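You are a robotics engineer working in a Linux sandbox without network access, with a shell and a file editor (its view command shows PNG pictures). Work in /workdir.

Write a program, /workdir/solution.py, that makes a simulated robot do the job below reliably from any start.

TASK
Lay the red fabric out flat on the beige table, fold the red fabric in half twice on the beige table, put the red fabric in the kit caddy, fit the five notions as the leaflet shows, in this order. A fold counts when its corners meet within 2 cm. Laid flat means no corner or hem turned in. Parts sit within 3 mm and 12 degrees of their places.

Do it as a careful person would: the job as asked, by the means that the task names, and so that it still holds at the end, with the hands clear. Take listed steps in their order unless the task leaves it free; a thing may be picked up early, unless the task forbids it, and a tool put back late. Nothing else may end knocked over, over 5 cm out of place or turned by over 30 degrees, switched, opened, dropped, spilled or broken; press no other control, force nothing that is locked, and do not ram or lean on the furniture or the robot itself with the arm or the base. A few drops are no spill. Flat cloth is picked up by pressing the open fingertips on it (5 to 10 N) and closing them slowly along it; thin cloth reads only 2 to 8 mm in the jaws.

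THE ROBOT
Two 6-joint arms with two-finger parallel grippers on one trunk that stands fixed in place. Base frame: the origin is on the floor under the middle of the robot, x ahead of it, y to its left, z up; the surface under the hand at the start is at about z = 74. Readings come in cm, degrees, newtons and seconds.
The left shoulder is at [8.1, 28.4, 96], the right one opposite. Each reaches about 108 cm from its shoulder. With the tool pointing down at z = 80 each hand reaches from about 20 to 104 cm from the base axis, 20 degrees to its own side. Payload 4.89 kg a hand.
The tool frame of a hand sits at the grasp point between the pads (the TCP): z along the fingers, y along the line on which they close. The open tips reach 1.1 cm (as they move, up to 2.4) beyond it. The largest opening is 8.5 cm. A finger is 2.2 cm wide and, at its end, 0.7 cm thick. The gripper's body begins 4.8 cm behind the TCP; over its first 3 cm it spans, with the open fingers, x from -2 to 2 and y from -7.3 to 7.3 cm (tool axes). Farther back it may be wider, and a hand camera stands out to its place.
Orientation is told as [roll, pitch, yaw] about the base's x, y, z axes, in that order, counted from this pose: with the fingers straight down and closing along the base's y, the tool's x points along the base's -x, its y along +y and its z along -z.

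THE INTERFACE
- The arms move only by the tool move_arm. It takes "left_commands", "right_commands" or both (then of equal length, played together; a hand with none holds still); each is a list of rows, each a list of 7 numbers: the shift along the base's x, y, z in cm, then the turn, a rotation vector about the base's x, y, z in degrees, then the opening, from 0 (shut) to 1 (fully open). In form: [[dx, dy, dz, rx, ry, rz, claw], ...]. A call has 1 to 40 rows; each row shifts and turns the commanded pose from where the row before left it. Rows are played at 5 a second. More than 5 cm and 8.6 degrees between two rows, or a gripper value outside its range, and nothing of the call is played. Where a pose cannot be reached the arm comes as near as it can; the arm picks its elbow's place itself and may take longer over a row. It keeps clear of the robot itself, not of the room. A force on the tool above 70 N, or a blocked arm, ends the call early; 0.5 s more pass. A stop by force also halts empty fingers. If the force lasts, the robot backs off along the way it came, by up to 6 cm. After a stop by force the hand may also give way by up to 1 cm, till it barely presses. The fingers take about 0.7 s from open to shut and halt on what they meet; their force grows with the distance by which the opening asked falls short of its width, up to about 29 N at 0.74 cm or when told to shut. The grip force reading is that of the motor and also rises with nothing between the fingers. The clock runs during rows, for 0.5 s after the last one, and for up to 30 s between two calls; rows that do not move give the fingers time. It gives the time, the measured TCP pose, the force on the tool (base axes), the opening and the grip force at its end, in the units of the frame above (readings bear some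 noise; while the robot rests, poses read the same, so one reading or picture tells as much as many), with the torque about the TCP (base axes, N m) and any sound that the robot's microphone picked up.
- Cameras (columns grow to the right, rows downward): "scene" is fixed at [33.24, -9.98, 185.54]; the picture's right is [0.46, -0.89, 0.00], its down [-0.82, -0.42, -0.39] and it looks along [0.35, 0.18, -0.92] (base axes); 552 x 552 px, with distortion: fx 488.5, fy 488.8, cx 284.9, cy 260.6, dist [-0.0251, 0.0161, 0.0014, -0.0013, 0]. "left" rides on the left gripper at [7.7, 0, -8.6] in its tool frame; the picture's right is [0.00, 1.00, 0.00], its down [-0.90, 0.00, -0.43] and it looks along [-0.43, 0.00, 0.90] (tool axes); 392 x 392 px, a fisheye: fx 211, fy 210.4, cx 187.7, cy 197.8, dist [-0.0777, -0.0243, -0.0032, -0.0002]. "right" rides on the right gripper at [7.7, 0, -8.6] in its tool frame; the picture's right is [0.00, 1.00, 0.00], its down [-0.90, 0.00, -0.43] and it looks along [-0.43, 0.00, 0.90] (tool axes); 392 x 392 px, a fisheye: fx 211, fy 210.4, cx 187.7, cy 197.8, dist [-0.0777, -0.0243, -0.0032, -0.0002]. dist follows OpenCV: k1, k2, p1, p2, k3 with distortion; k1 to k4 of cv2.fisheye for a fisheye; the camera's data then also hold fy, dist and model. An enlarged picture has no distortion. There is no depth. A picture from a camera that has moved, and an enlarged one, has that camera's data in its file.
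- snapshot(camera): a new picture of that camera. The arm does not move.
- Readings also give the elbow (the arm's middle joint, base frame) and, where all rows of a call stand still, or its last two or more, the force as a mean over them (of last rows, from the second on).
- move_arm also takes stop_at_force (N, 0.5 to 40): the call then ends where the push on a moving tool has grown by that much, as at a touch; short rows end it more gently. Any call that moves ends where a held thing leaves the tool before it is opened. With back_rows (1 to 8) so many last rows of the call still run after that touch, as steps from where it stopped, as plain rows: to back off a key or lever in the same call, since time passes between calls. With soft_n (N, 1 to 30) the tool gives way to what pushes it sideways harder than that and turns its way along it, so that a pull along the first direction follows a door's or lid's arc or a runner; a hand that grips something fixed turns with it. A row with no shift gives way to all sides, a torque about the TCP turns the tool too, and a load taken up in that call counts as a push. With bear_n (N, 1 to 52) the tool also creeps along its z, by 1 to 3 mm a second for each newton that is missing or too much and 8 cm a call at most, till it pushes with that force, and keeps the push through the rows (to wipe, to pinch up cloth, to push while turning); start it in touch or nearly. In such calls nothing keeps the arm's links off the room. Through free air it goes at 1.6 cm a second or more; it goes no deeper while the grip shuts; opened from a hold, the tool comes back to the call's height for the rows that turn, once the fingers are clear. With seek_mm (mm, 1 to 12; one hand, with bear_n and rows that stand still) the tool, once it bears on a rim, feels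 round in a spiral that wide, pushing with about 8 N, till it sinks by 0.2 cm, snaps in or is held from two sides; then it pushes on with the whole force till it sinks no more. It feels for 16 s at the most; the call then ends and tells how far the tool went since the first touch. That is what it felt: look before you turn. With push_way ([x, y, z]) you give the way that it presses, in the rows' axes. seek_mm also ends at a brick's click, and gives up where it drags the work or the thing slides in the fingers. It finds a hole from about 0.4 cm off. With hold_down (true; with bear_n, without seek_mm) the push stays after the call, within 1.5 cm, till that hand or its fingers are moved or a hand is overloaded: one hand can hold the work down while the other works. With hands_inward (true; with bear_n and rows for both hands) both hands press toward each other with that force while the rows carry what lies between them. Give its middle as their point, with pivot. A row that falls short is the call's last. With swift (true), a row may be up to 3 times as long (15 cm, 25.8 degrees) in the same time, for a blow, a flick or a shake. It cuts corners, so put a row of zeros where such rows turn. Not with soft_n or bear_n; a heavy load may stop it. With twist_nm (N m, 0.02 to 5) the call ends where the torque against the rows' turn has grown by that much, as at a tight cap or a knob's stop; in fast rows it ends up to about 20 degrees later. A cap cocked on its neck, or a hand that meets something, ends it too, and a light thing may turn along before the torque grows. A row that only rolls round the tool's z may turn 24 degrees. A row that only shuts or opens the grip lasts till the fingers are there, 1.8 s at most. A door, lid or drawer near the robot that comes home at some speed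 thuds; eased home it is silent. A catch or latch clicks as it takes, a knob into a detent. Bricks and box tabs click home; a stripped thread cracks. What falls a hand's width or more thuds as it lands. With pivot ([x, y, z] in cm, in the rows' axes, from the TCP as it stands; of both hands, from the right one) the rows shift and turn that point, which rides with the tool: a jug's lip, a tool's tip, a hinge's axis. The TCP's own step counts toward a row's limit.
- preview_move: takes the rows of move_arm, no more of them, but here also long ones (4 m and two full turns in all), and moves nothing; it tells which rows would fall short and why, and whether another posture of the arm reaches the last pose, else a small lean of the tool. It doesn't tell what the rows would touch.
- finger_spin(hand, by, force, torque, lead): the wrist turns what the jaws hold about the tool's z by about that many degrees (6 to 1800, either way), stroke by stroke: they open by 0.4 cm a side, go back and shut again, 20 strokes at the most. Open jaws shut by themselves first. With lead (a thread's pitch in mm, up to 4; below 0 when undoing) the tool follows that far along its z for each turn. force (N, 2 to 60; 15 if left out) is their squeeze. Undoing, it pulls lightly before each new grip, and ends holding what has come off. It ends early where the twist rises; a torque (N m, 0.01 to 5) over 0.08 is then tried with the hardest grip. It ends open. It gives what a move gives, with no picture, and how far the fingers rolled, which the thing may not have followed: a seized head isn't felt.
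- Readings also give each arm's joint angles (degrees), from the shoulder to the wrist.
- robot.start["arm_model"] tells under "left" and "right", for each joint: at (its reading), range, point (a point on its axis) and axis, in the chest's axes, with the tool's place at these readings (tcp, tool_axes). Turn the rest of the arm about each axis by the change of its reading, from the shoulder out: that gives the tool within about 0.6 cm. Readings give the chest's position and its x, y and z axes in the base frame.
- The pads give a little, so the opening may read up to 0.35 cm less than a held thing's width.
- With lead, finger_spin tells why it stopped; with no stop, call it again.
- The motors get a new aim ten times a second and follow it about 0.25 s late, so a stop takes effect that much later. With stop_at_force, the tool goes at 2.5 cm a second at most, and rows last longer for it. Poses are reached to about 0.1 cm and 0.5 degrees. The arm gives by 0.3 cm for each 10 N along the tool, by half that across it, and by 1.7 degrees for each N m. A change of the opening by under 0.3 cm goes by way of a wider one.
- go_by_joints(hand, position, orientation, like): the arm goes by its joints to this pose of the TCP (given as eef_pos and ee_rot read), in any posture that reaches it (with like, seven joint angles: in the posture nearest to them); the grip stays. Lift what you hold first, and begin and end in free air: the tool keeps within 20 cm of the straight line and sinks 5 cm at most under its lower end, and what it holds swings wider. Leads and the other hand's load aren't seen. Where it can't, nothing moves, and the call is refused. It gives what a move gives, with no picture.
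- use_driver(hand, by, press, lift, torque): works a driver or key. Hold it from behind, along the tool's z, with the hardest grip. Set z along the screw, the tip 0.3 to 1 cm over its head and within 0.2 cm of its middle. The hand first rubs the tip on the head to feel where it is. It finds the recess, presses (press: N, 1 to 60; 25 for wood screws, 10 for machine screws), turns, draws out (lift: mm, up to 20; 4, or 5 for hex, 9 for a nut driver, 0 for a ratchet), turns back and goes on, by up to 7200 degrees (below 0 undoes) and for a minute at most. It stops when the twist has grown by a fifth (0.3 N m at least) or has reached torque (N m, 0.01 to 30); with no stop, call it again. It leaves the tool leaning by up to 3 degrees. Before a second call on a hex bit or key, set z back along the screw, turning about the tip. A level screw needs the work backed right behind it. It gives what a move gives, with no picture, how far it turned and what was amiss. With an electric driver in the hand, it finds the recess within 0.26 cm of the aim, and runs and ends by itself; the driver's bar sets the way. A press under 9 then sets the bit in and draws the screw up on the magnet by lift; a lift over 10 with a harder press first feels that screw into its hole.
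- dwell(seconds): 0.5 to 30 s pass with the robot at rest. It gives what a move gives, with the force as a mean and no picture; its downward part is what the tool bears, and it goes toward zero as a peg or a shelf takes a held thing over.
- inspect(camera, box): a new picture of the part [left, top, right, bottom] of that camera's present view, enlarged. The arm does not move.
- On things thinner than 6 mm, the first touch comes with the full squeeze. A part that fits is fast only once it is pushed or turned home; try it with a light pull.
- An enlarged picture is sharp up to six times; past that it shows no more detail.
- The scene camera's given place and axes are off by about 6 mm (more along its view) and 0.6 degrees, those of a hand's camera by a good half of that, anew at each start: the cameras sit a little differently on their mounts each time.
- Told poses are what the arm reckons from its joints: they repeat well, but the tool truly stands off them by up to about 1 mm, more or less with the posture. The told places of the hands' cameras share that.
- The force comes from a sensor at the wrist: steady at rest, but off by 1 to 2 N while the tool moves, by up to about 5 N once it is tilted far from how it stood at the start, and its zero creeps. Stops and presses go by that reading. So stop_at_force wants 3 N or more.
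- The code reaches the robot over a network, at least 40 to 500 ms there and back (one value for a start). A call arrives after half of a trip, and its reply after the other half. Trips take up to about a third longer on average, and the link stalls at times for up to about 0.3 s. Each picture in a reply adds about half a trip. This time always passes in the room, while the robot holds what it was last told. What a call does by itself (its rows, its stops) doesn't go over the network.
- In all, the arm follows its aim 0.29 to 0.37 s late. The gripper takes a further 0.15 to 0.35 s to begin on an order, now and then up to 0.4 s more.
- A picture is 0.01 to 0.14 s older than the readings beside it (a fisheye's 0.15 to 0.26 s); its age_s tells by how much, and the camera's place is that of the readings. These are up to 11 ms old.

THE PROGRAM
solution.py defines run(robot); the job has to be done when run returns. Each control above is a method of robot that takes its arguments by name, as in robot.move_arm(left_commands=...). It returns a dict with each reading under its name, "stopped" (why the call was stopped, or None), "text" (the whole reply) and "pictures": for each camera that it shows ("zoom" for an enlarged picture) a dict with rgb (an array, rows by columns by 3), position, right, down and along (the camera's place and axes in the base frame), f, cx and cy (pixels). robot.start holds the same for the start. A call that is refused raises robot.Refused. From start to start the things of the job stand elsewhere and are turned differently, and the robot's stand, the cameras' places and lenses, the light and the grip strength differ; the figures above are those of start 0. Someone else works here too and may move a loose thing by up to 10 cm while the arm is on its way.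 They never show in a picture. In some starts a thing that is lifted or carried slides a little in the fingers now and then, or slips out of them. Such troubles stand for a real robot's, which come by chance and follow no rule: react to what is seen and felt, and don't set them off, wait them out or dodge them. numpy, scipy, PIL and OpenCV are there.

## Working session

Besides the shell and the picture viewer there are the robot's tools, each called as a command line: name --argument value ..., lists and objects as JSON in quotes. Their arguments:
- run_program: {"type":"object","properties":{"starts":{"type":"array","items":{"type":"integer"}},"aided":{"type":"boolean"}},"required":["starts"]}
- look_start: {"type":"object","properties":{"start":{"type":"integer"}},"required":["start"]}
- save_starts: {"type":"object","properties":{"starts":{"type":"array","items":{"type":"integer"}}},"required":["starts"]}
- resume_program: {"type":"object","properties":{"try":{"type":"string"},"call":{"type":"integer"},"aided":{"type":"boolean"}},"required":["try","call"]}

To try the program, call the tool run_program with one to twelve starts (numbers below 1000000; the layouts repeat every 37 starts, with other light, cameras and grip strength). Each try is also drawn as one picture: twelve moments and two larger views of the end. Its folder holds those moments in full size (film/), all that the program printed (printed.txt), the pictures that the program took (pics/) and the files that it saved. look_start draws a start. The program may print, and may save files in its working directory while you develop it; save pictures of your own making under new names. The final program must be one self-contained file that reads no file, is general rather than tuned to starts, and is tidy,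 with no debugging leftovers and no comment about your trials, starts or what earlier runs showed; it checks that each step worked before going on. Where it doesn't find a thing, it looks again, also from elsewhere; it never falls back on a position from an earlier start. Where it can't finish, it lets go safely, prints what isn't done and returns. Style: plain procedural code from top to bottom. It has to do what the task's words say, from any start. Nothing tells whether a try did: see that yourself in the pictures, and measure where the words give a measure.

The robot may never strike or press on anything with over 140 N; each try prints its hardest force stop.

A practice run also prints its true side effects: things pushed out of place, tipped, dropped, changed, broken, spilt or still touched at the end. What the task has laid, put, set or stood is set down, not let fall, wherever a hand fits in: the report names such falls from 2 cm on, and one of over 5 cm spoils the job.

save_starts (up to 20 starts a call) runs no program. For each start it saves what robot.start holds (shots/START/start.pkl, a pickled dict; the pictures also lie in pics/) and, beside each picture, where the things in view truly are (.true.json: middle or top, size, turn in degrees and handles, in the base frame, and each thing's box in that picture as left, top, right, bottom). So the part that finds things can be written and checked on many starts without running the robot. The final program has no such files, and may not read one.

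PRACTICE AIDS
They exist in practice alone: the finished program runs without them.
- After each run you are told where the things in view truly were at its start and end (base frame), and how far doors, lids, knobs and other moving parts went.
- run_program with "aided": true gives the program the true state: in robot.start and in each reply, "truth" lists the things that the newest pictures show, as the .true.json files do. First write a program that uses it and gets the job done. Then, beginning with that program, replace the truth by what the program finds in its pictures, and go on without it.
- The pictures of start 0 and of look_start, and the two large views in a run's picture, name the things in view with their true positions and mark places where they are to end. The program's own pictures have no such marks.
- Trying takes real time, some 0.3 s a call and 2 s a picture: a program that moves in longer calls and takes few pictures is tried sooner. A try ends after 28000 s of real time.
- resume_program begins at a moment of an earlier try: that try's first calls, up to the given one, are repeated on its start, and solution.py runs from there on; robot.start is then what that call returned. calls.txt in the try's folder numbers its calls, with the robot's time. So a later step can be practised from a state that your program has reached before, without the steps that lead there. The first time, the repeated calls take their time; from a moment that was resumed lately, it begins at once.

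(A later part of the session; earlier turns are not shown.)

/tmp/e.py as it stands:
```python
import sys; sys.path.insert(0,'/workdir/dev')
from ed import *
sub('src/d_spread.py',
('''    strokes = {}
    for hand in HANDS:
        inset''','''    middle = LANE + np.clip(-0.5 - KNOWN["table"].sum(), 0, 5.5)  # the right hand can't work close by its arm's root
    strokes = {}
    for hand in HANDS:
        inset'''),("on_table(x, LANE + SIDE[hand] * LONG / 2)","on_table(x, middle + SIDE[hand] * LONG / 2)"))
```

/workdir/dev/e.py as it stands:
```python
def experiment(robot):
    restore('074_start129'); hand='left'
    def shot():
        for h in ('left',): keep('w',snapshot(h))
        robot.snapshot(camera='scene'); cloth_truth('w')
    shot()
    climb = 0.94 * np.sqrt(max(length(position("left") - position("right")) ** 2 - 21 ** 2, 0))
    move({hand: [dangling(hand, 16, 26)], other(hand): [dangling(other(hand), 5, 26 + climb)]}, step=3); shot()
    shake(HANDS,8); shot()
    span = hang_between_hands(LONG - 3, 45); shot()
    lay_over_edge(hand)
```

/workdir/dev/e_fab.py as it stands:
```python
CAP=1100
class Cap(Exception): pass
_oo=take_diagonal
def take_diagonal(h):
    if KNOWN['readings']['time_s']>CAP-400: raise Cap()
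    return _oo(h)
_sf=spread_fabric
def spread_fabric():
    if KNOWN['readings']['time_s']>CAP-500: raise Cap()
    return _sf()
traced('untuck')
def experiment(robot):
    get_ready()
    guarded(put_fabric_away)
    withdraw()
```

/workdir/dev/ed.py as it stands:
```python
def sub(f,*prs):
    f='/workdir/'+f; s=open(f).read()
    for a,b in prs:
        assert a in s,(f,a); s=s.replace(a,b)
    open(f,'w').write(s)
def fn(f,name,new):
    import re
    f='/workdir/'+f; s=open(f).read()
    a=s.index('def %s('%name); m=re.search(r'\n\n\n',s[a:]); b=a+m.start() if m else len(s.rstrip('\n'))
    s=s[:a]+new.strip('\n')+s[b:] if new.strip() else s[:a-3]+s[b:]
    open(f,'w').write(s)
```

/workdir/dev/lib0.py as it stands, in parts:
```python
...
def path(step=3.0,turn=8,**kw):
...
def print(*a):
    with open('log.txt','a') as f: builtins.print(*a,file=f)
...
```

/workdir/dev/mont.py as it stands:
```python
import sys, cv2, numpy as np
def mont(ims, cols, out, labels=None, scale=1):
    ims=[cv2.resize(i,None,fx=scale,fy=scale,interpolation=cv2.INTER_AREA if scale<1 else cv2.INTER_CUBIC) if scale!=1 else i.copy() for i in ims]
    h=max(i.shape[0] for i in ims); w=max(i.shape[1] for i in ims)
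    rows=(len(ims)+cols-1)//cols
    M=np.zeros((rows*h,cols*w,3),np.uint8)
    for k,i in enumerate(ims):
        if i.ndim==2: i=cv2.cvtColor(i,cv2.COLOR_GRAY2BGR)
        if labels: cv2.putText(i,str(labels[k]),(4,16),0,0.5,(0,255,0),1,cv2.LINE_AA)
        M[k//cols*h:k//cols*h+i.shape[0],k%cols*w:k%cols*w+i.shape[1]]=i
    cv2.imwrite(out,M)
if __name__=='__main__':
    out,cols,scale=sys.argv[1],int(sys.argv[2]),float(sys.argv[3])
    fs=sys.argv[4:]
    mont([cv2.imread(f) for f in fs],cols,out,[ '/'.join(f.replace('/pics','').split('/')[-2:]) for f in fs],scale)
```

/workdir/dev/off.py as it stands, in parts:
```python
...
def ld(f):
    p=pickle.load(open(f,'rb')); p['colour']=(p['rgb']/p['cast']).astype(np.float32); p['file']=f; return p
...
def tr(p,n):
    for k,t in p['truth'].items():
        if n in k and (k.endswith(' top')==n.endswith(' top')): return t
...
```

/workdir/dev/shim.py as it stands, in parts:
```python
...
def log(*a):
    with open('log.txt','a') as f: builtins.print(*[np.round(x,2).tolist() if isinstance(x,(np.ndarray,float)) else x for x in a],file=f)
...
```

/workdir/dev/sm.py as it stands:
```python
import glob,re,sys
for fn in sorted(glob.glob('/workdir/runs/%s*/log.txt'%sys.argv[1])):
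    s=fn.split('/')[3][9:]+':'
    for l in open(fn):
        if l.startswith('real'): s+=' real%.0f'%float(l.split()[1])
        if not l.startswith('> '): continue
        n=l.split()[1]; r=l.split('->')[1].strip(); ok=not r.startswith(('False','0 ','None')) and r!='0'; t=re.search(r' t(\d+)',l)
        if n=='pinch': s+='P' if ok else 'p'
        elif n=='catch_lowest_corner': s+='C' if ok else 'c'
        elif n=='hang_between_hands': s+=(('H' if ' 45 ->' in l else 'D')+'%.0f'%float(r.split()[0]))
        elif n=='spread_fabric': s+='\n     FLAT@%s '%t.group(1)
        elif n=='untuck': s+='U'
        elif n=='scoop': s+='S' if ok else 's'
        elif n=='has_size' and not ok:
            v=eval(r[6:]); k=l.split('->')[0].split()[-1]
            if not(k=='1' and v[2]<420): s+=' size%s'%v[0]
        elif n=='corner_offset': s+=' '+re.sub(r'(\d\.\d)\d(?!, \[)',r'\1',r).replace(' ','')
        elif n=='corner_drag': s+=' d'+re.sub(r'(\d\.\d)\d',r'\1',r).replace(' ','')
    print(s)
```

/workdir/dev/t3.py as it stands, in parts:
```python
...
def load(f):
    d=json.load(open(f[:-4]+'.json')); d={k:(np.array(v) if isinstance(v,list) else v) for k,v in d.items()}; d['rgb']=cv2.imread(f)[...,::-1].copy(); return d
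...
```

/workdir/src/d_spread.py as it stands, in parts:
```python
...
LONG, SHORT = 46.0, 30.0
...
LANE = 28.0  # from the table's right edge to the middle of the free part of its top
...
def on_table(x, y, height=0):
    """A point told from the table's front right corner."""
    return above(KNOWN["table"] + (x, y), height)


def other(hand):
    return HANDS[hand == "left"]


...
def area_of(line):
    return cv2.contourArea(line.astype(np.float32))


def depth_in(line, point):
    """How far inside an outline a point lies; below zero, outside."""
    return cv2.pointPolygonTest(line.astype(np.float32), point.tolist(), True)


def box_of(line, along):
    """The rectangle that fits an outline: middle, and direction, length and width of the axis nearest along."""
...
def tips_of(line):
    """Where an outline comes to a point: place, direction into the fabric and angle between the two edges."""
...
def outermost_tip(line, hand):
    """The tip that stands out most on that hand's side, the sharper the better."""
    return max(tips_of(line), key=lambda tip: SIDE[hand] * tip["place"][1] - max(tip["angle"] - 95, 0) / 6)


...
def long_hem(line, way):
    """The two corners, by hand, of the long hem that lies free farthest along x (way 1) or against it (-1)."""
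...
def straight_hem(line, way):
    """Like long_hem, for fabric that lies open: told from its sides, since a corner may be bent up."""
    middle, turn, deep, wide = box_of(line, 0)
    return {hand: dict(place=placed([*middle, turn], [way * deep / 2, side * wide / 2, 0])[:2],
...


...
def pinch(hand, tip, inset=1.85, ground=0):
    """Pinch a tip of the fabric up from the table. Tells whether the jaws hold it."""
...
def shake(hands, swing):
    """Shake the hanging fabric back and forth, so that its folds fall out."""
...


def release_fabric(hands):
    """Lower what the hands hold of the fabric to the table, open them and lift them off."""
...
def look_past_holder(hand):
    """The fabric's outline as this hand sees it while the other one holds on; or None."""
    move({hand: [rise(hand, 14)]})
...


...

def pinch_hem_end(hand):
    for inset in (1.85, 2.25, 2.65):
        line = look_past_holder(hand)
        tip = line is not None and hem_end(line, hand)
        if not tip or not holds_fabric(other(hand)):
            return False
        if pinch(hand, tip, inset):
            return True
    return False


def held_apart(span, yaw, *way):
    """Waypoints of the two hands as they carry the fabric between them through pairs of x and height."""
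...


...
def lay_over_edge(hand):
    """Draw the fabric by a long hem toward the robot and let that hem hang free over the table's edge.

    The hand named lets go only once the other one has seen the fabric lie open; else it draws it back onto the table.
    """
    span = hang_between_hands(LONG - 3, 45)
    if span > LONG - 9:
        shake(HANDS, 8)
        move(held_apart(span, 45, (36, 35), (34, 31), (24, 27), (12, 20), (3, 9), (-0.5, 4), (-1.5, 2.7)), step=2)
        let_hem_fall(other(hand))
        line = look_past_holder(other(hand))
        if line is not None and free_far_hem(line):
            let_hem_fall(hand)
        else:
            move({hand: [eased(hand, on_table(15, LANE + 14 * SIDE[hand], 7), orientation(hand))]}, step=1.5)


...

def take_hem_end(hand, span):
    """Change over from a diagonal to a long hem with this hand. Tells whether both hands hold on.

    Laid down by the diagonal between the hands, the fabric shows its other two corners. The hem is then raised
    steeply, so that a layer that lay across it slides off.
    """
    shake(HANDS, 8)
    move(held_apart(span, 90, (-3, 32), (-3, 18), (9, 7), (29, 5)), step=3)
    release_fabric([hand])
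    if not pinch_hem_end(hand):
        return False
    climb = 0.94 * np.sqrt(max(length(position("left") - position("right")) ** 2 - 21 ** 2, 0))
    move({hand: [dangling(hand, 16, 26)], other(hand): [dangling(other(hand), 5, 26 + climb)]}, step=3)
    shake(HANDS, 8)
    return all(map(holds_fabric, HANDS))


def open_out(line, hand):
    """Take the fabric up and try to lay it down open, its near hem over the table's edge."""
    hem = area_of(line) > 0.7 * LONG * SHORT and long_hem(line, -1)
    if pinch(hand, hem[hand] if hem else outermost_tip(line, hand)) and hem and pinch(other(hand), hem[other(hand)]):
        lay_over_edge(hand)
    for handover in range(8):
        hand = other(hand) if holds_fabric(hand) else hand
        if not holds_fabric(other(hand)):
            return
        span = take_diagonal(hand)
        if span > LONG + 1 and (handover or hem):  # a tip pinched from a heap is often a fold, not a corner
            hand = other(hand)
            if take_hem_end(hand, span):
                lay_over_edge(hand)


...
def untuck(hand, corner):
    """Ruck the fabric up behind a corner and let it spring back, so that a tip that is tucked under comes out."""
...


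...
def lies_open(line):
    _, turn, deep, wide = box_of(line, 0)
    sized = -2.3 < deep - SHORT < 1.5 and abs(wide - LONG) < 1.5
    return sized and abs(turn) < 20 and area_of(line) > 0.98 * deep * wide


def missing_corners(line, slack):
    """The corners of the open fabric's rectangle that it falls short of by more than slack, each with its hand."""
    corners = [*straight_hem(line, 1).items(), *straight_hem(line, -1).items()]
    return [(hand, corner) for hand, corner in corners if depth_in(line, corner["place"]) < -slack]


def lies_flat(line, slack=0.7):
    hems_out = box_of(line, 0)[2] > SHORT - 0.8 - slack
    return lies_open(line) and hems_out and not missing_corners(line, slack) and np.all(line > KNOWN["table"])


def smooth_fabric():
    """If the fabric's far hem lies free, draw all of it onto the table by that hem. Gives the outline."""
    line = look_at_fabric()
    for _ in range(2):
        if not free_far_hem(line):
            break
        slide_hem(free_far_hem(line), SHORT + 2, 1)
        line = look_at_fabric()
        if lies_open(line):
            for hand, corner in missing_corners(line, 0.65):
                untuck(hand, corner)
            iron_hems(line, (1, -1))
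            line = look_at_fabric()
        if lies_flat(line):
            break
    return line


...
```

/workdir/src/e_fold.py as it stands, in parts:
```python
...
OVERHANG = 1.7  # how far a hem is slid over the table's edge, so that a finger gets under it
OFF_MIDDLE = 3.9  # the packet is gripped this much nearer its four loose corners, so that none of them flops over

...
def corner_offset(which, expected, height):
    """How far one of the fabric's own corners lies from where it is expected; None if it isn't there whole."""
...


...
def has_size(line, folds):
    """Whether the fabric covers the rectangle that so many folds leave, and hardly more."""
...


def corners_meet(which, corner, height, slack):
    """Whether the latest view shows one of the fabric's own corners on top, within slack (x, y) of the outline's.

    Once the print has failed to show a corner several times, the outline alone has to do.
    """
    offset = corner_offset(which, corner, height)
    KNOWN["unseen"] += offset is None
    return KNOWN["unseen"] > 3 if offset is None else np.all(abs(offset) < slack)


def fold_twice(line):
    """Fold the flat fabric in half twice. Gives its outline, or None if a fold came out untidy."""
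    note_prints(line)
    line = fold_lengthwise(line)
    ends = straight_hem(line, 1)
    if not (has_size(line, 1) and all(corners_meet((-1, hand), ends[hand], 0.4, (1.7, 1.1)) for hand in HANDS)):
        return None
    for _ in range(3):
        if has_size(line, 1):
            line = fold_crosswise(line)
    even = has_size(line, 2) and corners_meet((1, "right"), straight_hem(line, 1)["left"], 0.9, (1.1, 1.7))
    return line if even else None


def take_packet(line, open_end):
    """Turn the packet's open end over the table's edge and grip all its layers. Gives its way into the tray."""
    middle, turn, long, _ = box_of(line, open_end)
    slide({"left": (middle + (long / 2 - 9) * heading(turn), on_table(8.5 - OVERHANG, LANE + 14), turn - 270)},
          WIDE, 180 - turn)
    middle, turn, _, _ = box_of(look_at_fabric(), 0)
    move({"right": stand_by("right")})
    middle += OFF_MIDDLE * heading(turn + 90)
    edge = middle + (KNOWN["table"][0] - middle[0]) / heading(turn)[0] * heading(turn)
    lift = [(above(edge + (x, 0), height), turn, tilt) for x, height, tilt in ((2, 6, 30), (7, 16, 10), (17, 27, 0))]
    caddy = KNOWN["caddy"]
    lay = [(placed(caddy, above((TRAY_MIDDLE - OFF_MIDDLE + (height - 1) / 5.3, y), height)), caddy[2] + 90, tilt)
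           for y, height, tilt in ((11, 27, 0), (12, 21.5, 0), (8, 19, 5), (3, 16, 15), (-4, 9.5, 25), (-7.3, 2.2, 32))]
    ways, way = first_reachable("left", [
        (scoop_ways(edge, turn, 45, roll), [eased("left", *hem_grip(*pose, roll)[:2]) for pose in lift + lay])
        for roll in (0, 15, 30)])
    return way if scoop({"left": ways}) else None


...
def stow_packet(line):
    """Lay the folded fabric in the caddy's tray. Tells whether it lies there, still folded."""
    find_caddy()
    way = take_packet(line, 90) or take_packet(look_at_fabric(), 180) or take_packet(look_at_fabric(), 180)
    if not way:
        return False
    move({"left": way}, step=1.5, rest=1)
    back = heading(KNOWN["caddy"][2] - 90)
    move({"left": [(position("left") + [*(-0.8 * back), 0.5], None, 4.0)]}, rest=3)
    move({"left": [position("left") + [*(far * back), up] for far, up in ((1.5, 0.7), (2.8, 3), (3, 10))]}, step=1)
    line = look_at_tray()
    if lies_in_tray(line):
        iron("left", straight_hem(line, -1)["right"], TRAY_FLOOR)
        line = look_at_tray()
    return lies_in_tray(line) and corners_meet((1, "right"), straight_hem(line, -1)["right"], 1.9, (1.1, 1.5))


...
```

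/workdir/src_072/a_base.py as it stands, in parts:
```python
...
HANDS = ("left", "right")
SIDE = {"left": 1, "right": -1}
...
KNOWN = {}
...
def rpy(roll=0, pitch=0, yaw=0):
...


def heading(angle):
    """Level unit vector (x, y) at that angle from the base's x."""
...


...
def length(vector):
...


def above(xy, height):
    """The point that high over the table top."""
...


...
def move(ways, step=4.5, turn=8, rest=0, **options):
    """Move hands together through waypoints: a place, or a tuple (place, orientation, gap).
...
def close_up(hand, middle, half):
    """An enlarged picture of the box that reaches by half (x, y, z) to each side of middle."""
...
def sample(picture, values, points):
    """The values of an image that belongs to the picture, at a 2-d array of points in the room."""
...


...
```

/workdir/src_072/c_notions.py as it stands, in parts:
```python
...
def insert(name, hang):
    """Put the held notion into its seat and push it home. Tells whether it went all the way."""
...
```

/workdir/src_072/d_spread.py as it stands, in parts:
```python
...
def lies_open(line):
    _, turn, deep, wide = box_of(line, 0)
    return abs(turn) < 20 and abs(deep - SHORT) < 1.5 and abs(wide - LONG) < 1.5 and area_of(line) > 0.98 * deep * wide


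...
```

View /workdir/v/a.png

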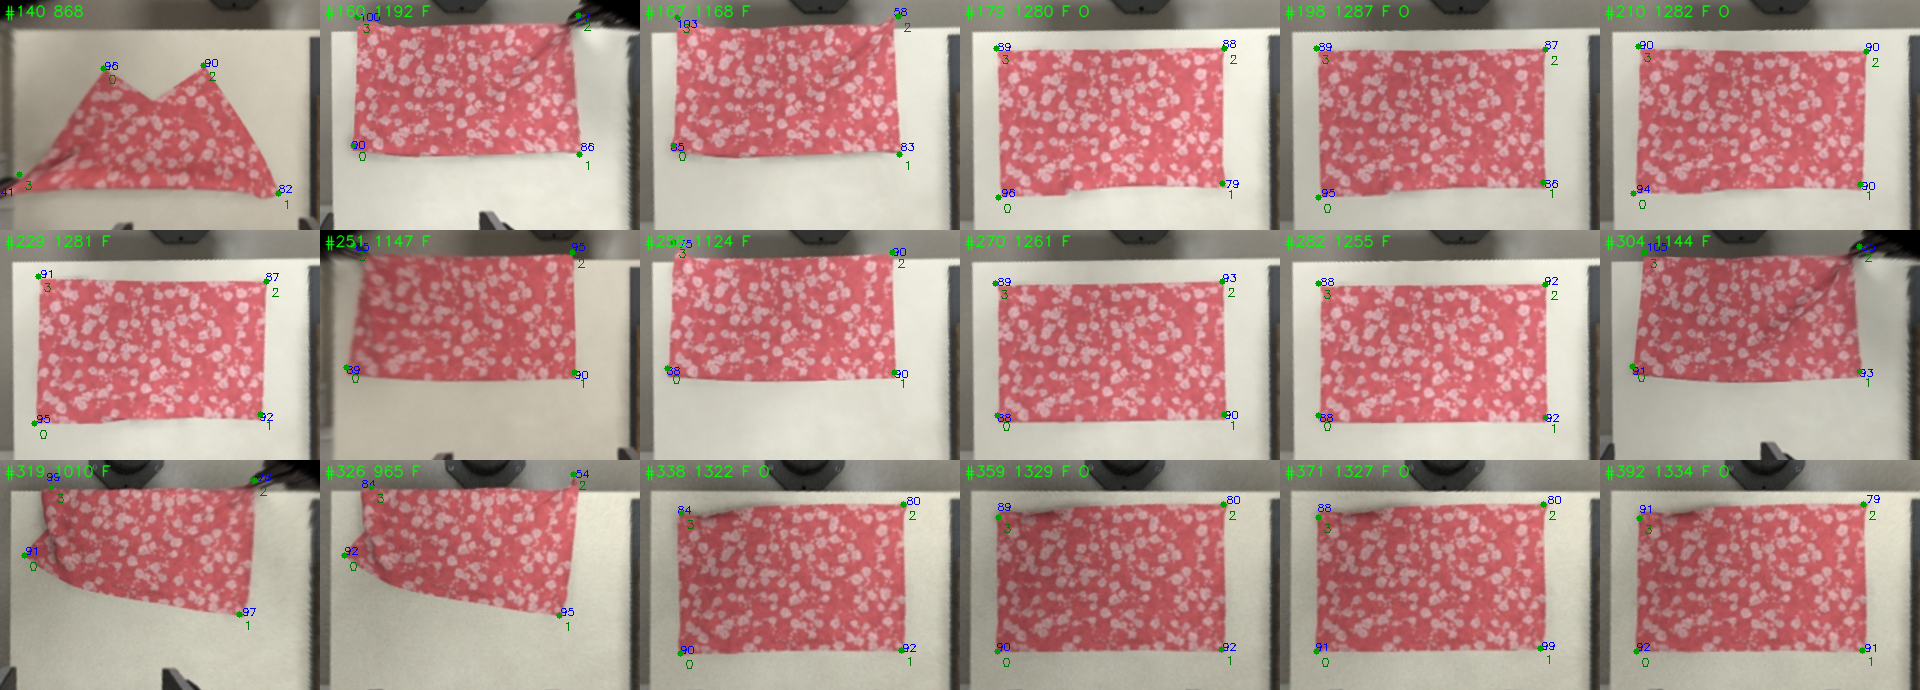

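```bash
cd /workdir/dev; python3 - <<'E'
from off import *
R=[]
for r in sorted(glob.glob('/workdir/runs/05[3-9]*')+glob.glob('/workdir/runs/07[24]*')):
    if not os.path.exists(r+'/log.txt'): continue
    fabs={int(f.split('/k')[-1].split('_')[0]):f for f in glob.glob(r+'/k*_fab.pkl')}
    for l in open(r+'/log.txt'):
        if l.startswith('> spread_fabric'):
            n=int(l.split()[2][1:]); p=ld(fabs[max(k for k in fabs if k<=n)]); line=p['line']
            m,t,d,w=box_of(line,0); q=abs((line-m)@np.transpose([heading(t),heading(t+90)])); ins=((d/2,w/2)-q).min(1).max()
            T=tr(p,'red fabric'); C=np.array(T['own_corners']); e=sorted(np.linalg.norm(C-np.roll(C,1,0),axis=1))
            R.append((d,w,ins,e[0],e[2],T['lies_open'],T['top_z']-74))
R=np.array(R); print(len(R)); print(np.percentile(R,[0,5,25,50,75,95,100],axis=0))
E
grep -E "^  #1(4[5-9]|5[0-7]) " ../runs/074_start127/log.txt | cut -c1-190
```

```text
50
[[28.87 44.83  0.13 28.99 43.74  0.96  0.4 ]
 [28.89 44.91  0.18 29.1  44.9   0.99  0.5 ]
 [29.01 45.04  0.22 29.3  45.14  0.99  0.6 ]
 [29.15 45.21  0.26 29.31 45.26  1.    0.7 ]
 [29.34 45.44  0.32 29.42 45.4   1.    0.9 ]
 [29.52 45.71  0.45 29.6  45.5   1.    1.25]
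 [29.61 45.89  0.75 29.7  45.6   1.    2.  ]]
  #145 t=268 l16 [65.98, -19.81, 124.25] [32.3, -16.2, -94.2] F[-0.2, -1.0, -0.4] o0.23 r16 [65.96, -40.99, 92.01] [-9.6, -4.5, 90.3] F[0.3, 0.1, 0.2] o0.16
  #146 t=272 l14 [66.01, -19.77, 124.26] [32.4, -16.3, -94.2] F[0.4, -0.8, -0.5] o0.23 r14 [65.94, -40.95, 92.1] [-9.9, -4.6, 90.4] F[0.3, 0.7, 0.3] o0.16
  #147 t=273 l2 [66.01, -19.79, 124.25] [32.4, -16.3, -94.2] F[0.0, -0.9, -0.4] o0.23 r2 [65.9, -40.96, 97.98] [-10.0, -4.5, 90.4] F[-0.1, 0.5, -0.4] o0.16
  #148 t=276 l12 [72.66, -3.93, 110.05] [0.9, -5.8, -44.9] F[0.1, -0.3, -0.6] o0.23 r12 [72.75, -39.83, 110.0] [0.2, 0.0, 44.8] F[-0.1, 0.5, 0.3] o0.16
  #149 t=278 l9 [72.83, -0.97, 110.05] [0.0, -0.9, -45.1] F[0.8, -2.3, -0.1] o0.23 r9 [72.71, -42.65, 109.91] [-0.1, 0.2, 45.0] F[-0.1, 2.2, -0.4] o0.16 stopped in row 9 (left hand): the for
  #150 t=279 l1 [72.63, -1.48, 109.89] [0.8, -2.6, -45.1] F[0.2, -0.5, -0.6] o0.23 r1 [72.75, -42.26, 110.01] [-0.1, 0.2, 45.0] F[0.2, 0.5, -0.2] o0.16
  #151 t=283 l14 [72.62, -1.53, 109.96] [0.9, -2.6, -45.1] F[-0.3, -0.7, -0.3] o0.23 r14 [72.73, -42.23, 110.05] [0.2, -0.2, 45.0] F[0.1, 0.9, -0.4] o0.16
  #152 t=292 l40 [58.29, -1.49, 77.94] [-0.1, 0.0, -44.9] F[-0.3, -0.3, 0.5] o0.23 r40 [58.2, -42.27, 77.94] [-0.2, 0.2, 45.2] F[0.0, 1.1, 0.3] o0.16
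  #153 t=293 l1 [57.15, -1.57, 76.68] [-0.1, 0.0, -44.9] F[0.1, -0.2, -0.2] o0.23 r1 [57.25, -42.2, 76.73] [-0.3, 0.1, 45.2] F[0.1, 0.7, 0.8] o0.16
  #154 t=295 r5 [57.25, -42.21, 76.72] [0.2, -0.1, 45.2] F[-0.1, 0.2, 0.3] o2.97
  #155 t=296 r5 [56.24, -45.21, 78.7] [0.2, -0.2, 45.2] F[0.2, 0.1, -0.1] o2.97
  #156 t=298 r4 [56.24, -45.18, 88.1] [0.1, -0.2, 45.2] F[-0.3, 0.6, 0.0] o2.97
  #157 t=299 r1 [56.26, -45.18, 88.08] [0.2, -0.1, 45.2] F[0.4, 0.1, -0.6] o2.97
```

```bash
cd /workdir && python3 - <<'E'
import sys; sys.path.insert(0,'dev')
from ed import *
D='src/d_spread.py'; F='src/e_fold.py'
fn(D,'take_hem_end','''
def take_hem_end(hand, span):
    """Change over from a diagonal to a long hem. Gives the hand that has taken hold last, or False.

    Laid down by the diagonal between the hands, the fabric shows its other two corners. The hem has to be that of
    the upper layer, since the upper layer would wind itself round the lower one's.
    """
    shake(HANDS, 8)
    move(held_apart(span, 90, (-3, 32), (-3, 18), (9, 7), (29, 5)), step=3)
    release_fabric([hand])
    line = look_past_holder(hand)
    if line is not None and hem_is_covered(line, hand) and pinch(hand, outermost_tip(line, hand), 2.4):
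        hand = other(hand)
        release_fabric([hand])
    return pinch_hem_end(hand) and hand
''')
sub(D,('''            hand = other(hand)
            if take_hem_end(hand, span):
                lay_over_edge(hand)
''','''            taker = take_hem_end(other(hand), span)
            if taker:
                lay_over_edge(taker)
'''),
('''def pinch_hem_end(hand):''','''def print_cut(picture, start, angle):
    """How sharply a straight hem cuts through the print, if one runs from about that place at about that angle."""
    along, across = np.meshgrid(np.arange(1, 14, 0.1), np.linspace(-2.5, 2.5, 101), indexing="ij")
    sharpness = []
    for turn in angle + np.arange(-12, 12.1, 1.5):
        points = above(start, 0.3) + np.stack([along, across, 0 * along], -1) @ rpy(yaw=-turn).as_matrix()
        light = np.log(sample(picture, picture["rgb"][..., 1], points) + 10)
        ridge = ndimage.gaussian_filter1d(abs(ndimage.gaussian_filter(light, (3, 2), order=(0, 2))).mean(0), 2.5)
        sharpness.append(ridge[36:65].max() / np.median(ridge))
    return max(sharpness)


def hem_is_covered(line, hand):
    """Whether, past the notch where two hems cross, the one that leads to the other hand runs under the other."""
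    notches = [notch for notch in tips_of(line[::-1]) if length(notch["place"] - on_table(15, LANE)[:2]) < 13]
    if not notches:
        return False
    notch = min(notches, key=lambda notch: notch["angle"])
    picture = close_up(hand, above(notch["place"] + (4, 0), 0), (8, 15, 0))
    toward_this, toward_other = (notch["inward"] + 180 + side * SIDE[hand] * notch["angle"] / 2 for side in (1, -1))
    return print_cut(picture, notch["place"], toward_this) > 1.03 * print_cut(picture, notch["place"], toward_other)


def pinch_hem_end(hand):'''),
('''        move(held_apart(span, 45, (36, 35), (34, 31), (24, 27), (12, 20), (3, 9), (-0.5, 4), (-1.5, 2.7)), step=2)
''','''        move(held_apart(span, 45, (16, 39), (37, 38)), step=2, rest=4)
        move(held_apart(span, 45, (35, 34), (24, 27), (12, 20), (3, 9), (-0.5, 4), (-1.5, 2.7)), step=1.6)
'''),
('''    sized = -2.3 < deep - SHORT < 1.5 and abs(wide - LONG) < 1.5
    return sized and abs(turn) < 20 and area_of(line) > 0.98 * deep * wide''',
'''    return abs(turn) < 20 and abs(deep - SHORT) < 1.5 and abs(wide - LONG) < 1.5 and area_of(line) > 0.98 * deep * wide'''),
('''            for hand, corner in missing_corners(line, 0.65):
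                untuck(hand, corner)
''','''            for hand, corner in (*straight_hem(line, 1).items(), *straight_hem(line, -1).items()):
                if depth_in(line, corner["place"]) < -0.65:
                    untuck(hand, corner)
'''))
fn(D,'missing_corners','')
fn(D,'lies_flat','''
def lies_flat(line, slack=0.7):
    """Whether the fabric lies open on the table and reaches to within slack of its rectangle's corners and sides."""
    far, near = ([corner["place"] for corner in straight_hem(line, way).values()] for way in (1, -1))
    rim = np.vstack([np.linspace(*ends, 15) for ends in (far, near, *zip(far, near))])
    return lies_open(line) and np.all(line > KNOWN["table"]) and all(depth_in(line, point) > -slack for point in rim)
''')
sub(F,('OFF_MIDDLE = 3.9','OFF_MIDDLE = 2.6'),('(height - 1) / 5.3','(height - 1) / 9'))
E
awk 'length>120' src/*.py; cd dev; python3 - <<'E'
from off import *
import off
D=pickle.load(open('/workdir/v/lays.pkl','rb')); from collections import Counter; c=Counter()
for d in D:
    p=d['p']; KNOWN['table']=np.array(p['known']['table']); off.close_up=lambda *a:p
    n=[t for t in tips_of(p['line'][::-1]) if length(t['place']-on_table(15,LANE)[:2])<13]
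    c[len(n)>0,bool(hem_is_covered(p['line'],d['hand'])),d['after']>950]+=1
print('notch,covered,success',sorted(c.items()))
# corner measure
import re
for r in sorted(glob.glob('/workdir/runs/07[24]*')):
    fabs={int(f.split('/k')[-1].split('_')[0]):f for f in glob.glob(r+'/k*_fab.pkl')}; s=''
    for l in open(r+'/log.txt'):
        if l.startswith('> corner_offset') and "[1, 'right']" in l and 'None' not in l:
            n=int(l.split()[2][1:]); p=ld(fabs[max(k for k in fabs if k<=n)]); line=p['line']
            top=np.array(eval(re.search(r'\{.*\}',l).group(0))['place'])+eval(re.search(r'-> (\[.*?\])',l).group(1))
            C=np.array(tr(p,'red fabric')['own_corners']); 
            s+=' | true %.1f/%.1f tips %s'%(*[max(length((a-b)[:k]) for a in C for b in C) for k in (3,2)],[round(length(t['place']-top),1) for t in tips_of(line) if length(t['place']-top)<5])
    if s: print(r[14:],s)
E
```

```text
notch,covered,success [((False, False, False), 11), ((False, False, True), 4), ((True, False, False), 15), ((True, False, True), 85), ((True, True, False), 47), ((True, True, True), 11)]
072_start124  | true 0.9/0.9 tips [0.6] | true 0.9/0.7 tips [0.5]
072_start126  | true 0.9/0.8 tips [0.5] | true 1.3/1.3 tips [0.7]
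072_start128  | true 1.8/1.8 tips [1.2] | true 2.0/1.6 tips [1.4] | true 2.2/1.8 tips [1.2]
072_start130  | true 1.5/0.8 tips [1.0] | true 1.8/1.1 tips [0.8]
072_start150  | true 1.5/1.4 tips [1.3] | true 1.8/1.7 tips [0.2]
072_start151  | true 0.7/0.7 tips [0.3] | true 0.8/0.7 tips [0.5]
072_start152  | true 0.7/0.6 tips [0.7] | true 1.0/1.0 tips [0.9]
072_start154  | true 1.3/1.3 tips [1.2] | true 1.5/1.5 tips [1.4]
074_start121  | true 1.3/1.3 tips [0.7] | true 1.4/1.4 tips [0.3]
074_start128  | true 1.7/1.7 tips [0.4] | true 1.7/1.6 tips [0.1]
074_start130  | true 1.4/1.4 tips [0.7] | true 0.9/0.9 tips [0.6]
074_start150  | true 1.0/0.9 tips [0.5] | true 0.8/0.8 tips [0.1]
074_start152  | true 1.4/1.4 tips [0.7]
074_start153  | true 1.7/1.7 tips [1.5] | true 3.0/2.9 tips [2.0]
074_start156  | true 1.0/0.9 tips [0.6] | true 1.1/1.0 tips [0.3]
```

```bash
cd /workdir && python3 - <<'E'
import sys; sys.path.insert(0,'dev')
from ed import *
F='src/e_fold.py'
fn(F,'corners_meet','''
def corners_meet(line, which, onto, height, slack):
    """Whether one of the fabric's own corners lies on top, within slack (x, y) of a corner of the outline, and no
    other layer's tip shows nearby. Once the print has failed several times, the outline alone has to do.
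    """
    corner = straight_hem(line, onto[0])[onto[1]]
    offset = corner_offset(which, corner, height)
    if offset is None:
        KNOWN["unseen"] += 1
        return KNOWN["unseen"] > 3
    stray = any(1.6 < length(tip["place"] - corner["place"] - offset) < 11.5 for tip in tips_of(line))
    return not stray and np.all(abs(offset) < slack)
''')
sub(F,('''    ends = straight_hem(line, 1)
    if not (has_size(line, 1) and all(corners_meet((-1, hand), ends[hand], 0.4, (1.7, 1.1)) for hand in HANDS)):''',
'''    if not (has_size(line, 1) and all(corners_meet(line, (-1, hand), (1, hand), 0.4, (1.7, 1.1)) for hand in HANDS)):'''),
('corners_meet((1, "right"), straight_hem(line, 1)["left"], 0.9, (1.1, 1.7))','corners_meet(line, (1, "right"), (1, "left"), 0.9, (1.2, 1.5))'),
('corners_meet((1, "right"), straight_hem(line, -1)["right"], 1.9, (1.1, 1.5))','corners_meet(line, (1, "right"), (-1, "right"), 1.9, (1.4, 1.5))'))
E
awk 'length>120' src/*.py; cd dev; python3 - <<'E'
from off import *
import re
for r in sorted(glob.glob('/workdir/runs/07[24]*')):
    fabs={int(f.split('/k')[-1].split('_')[0]):f for f in glob.glob(r+'/k*_fab.pkl')}; s=''
    for l in open(r+'/log.txt'):
        if l.startswith('> corner_offset') and 'None' not in l:
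            n=int(l.split()[2][1:]); p=ld(fabs[max(k for k in fabs if k<=n)]); line=p['line']
            top=np.array(eval(re.search(r'\{.*\}',l).group(0))['place'])+eval(re.search(r'-> (\[.*?\])',l).group(1))
            s+=' %s'%sorted([round(length(t['place']-top),1) for t in tips_of(line) if length(t['place']-top)<16])
    if s: print(r[14:],s)
E
```

```text
072_start120  [1.0, 13.4]
072_start124  [0.7, 13.9] [0.7, 13.5] [0.6, 14.6] [0.5, 14.9]
072_start126  [1.2, 13.2] [0.3, 13.8] [0.5, 14.2] [0.7, 14.4]
072_start128  [0.7, 13.7] [1.0, 13.2] [1.2, 14.4] [0.6, 13.9] [0.5, 14.2] [1.4, 13.9] [1.2, 14.8]
072_start130  [0.6, 13.9] [0.2, 14.1] [1.0, 14.7] [0.8, 14.5]
072_start150  [0.5, 14.3] [0.7, 14.2] [1.3, 14.9] [0.2, 14.7]
072_start151  [0.4, 14.1] [0.4, 13.8] [0.3, 14.4] [0.5, 14.7]
072_start152  [0.7, 13.9] [0.7, 13.8] [0.7, 14.8] [0.9, 14.6]
072_start154  [0.5, 13.8] [0.8, 13.5] [1.2, 14.8] [1.4, 14.7]
074_start121  [0.5, 14.1] [0.5, 13.5] [0.7, 14.3] [0.3, 14.8]
074_start128  [1.3, 13.2] [0.9, 13.3] [0.4, 13.8] [0.1, 12.1]
074_start130  [0.5, 13.5] [0.4, 13.9] [0.7, 13.7] [0.6, 14.1]
074_start150  [0.4, 13.9] [0.4, 13.9] [0.5, 14.1] [0.1, 10.9, 14.6]
074_start152  [1.0, 13.6] [1.2, 13.2] [0.7, 13.6]
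074_start153  [0.6, 14.0] [0.6, 14.0] [1.5, 15.3] [2.0, 14.7]
074_start156  [0.6, 13.9] [0.9, 13.4] [0.6, 15.0] [0.3, 10.4, 14.8]
```

```bash
cd /workdir && python3 - <<'E'
import sys; sys.path.insert(0,'dev')
from ed import *
D='src/d_spread.py'
sub(D,('''def open_out(line, hand):
    """Take the fabric up and try to lay it down open, its near hem over the table's edge."""
    hem = area_of(line) > 0.7 * LONG * SHORT and long_hem(line, -1)
''','''def open_out(line, hand, by_hem):
    """Take the fabric up, on request by its near hem if that lies free, and try to lay it down open."""
    hem = by_hem and area_of(line) > 0.7 * LONG * SHORT and long_hem(line, -1)
'''),('open_out(line, hand)\n','open_out(line, hand, by_hem=attempt % 2)\n'))
E
cp dev/e_fab.py dev/e.py; sed -i "s/^traced('untuck')/traced('untuck'); traced('hem_is_covered'); traced('print_cut'); traced('corners_meet')/" dev/e.py; cp dev/e.py dev/e_fab.py
sed -i "s/        elif n=='scoop'/        elif n=='print_cut': s+=' %.2f'%float(r)\n        elif n=='hem_is_covered': s+='X' if ok else '-'\n        elif n=='corners_meet': s+='' if ok else ' REJ'\n        elif n=='scoop'/" dev/sm.py; bash dev/b.sh; awk 'length>120' src/*.py; python3 -m pyflakes <(cat src/*.py) 2>&1 | head
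```

```text
python3.13: No module named pyflakes
```

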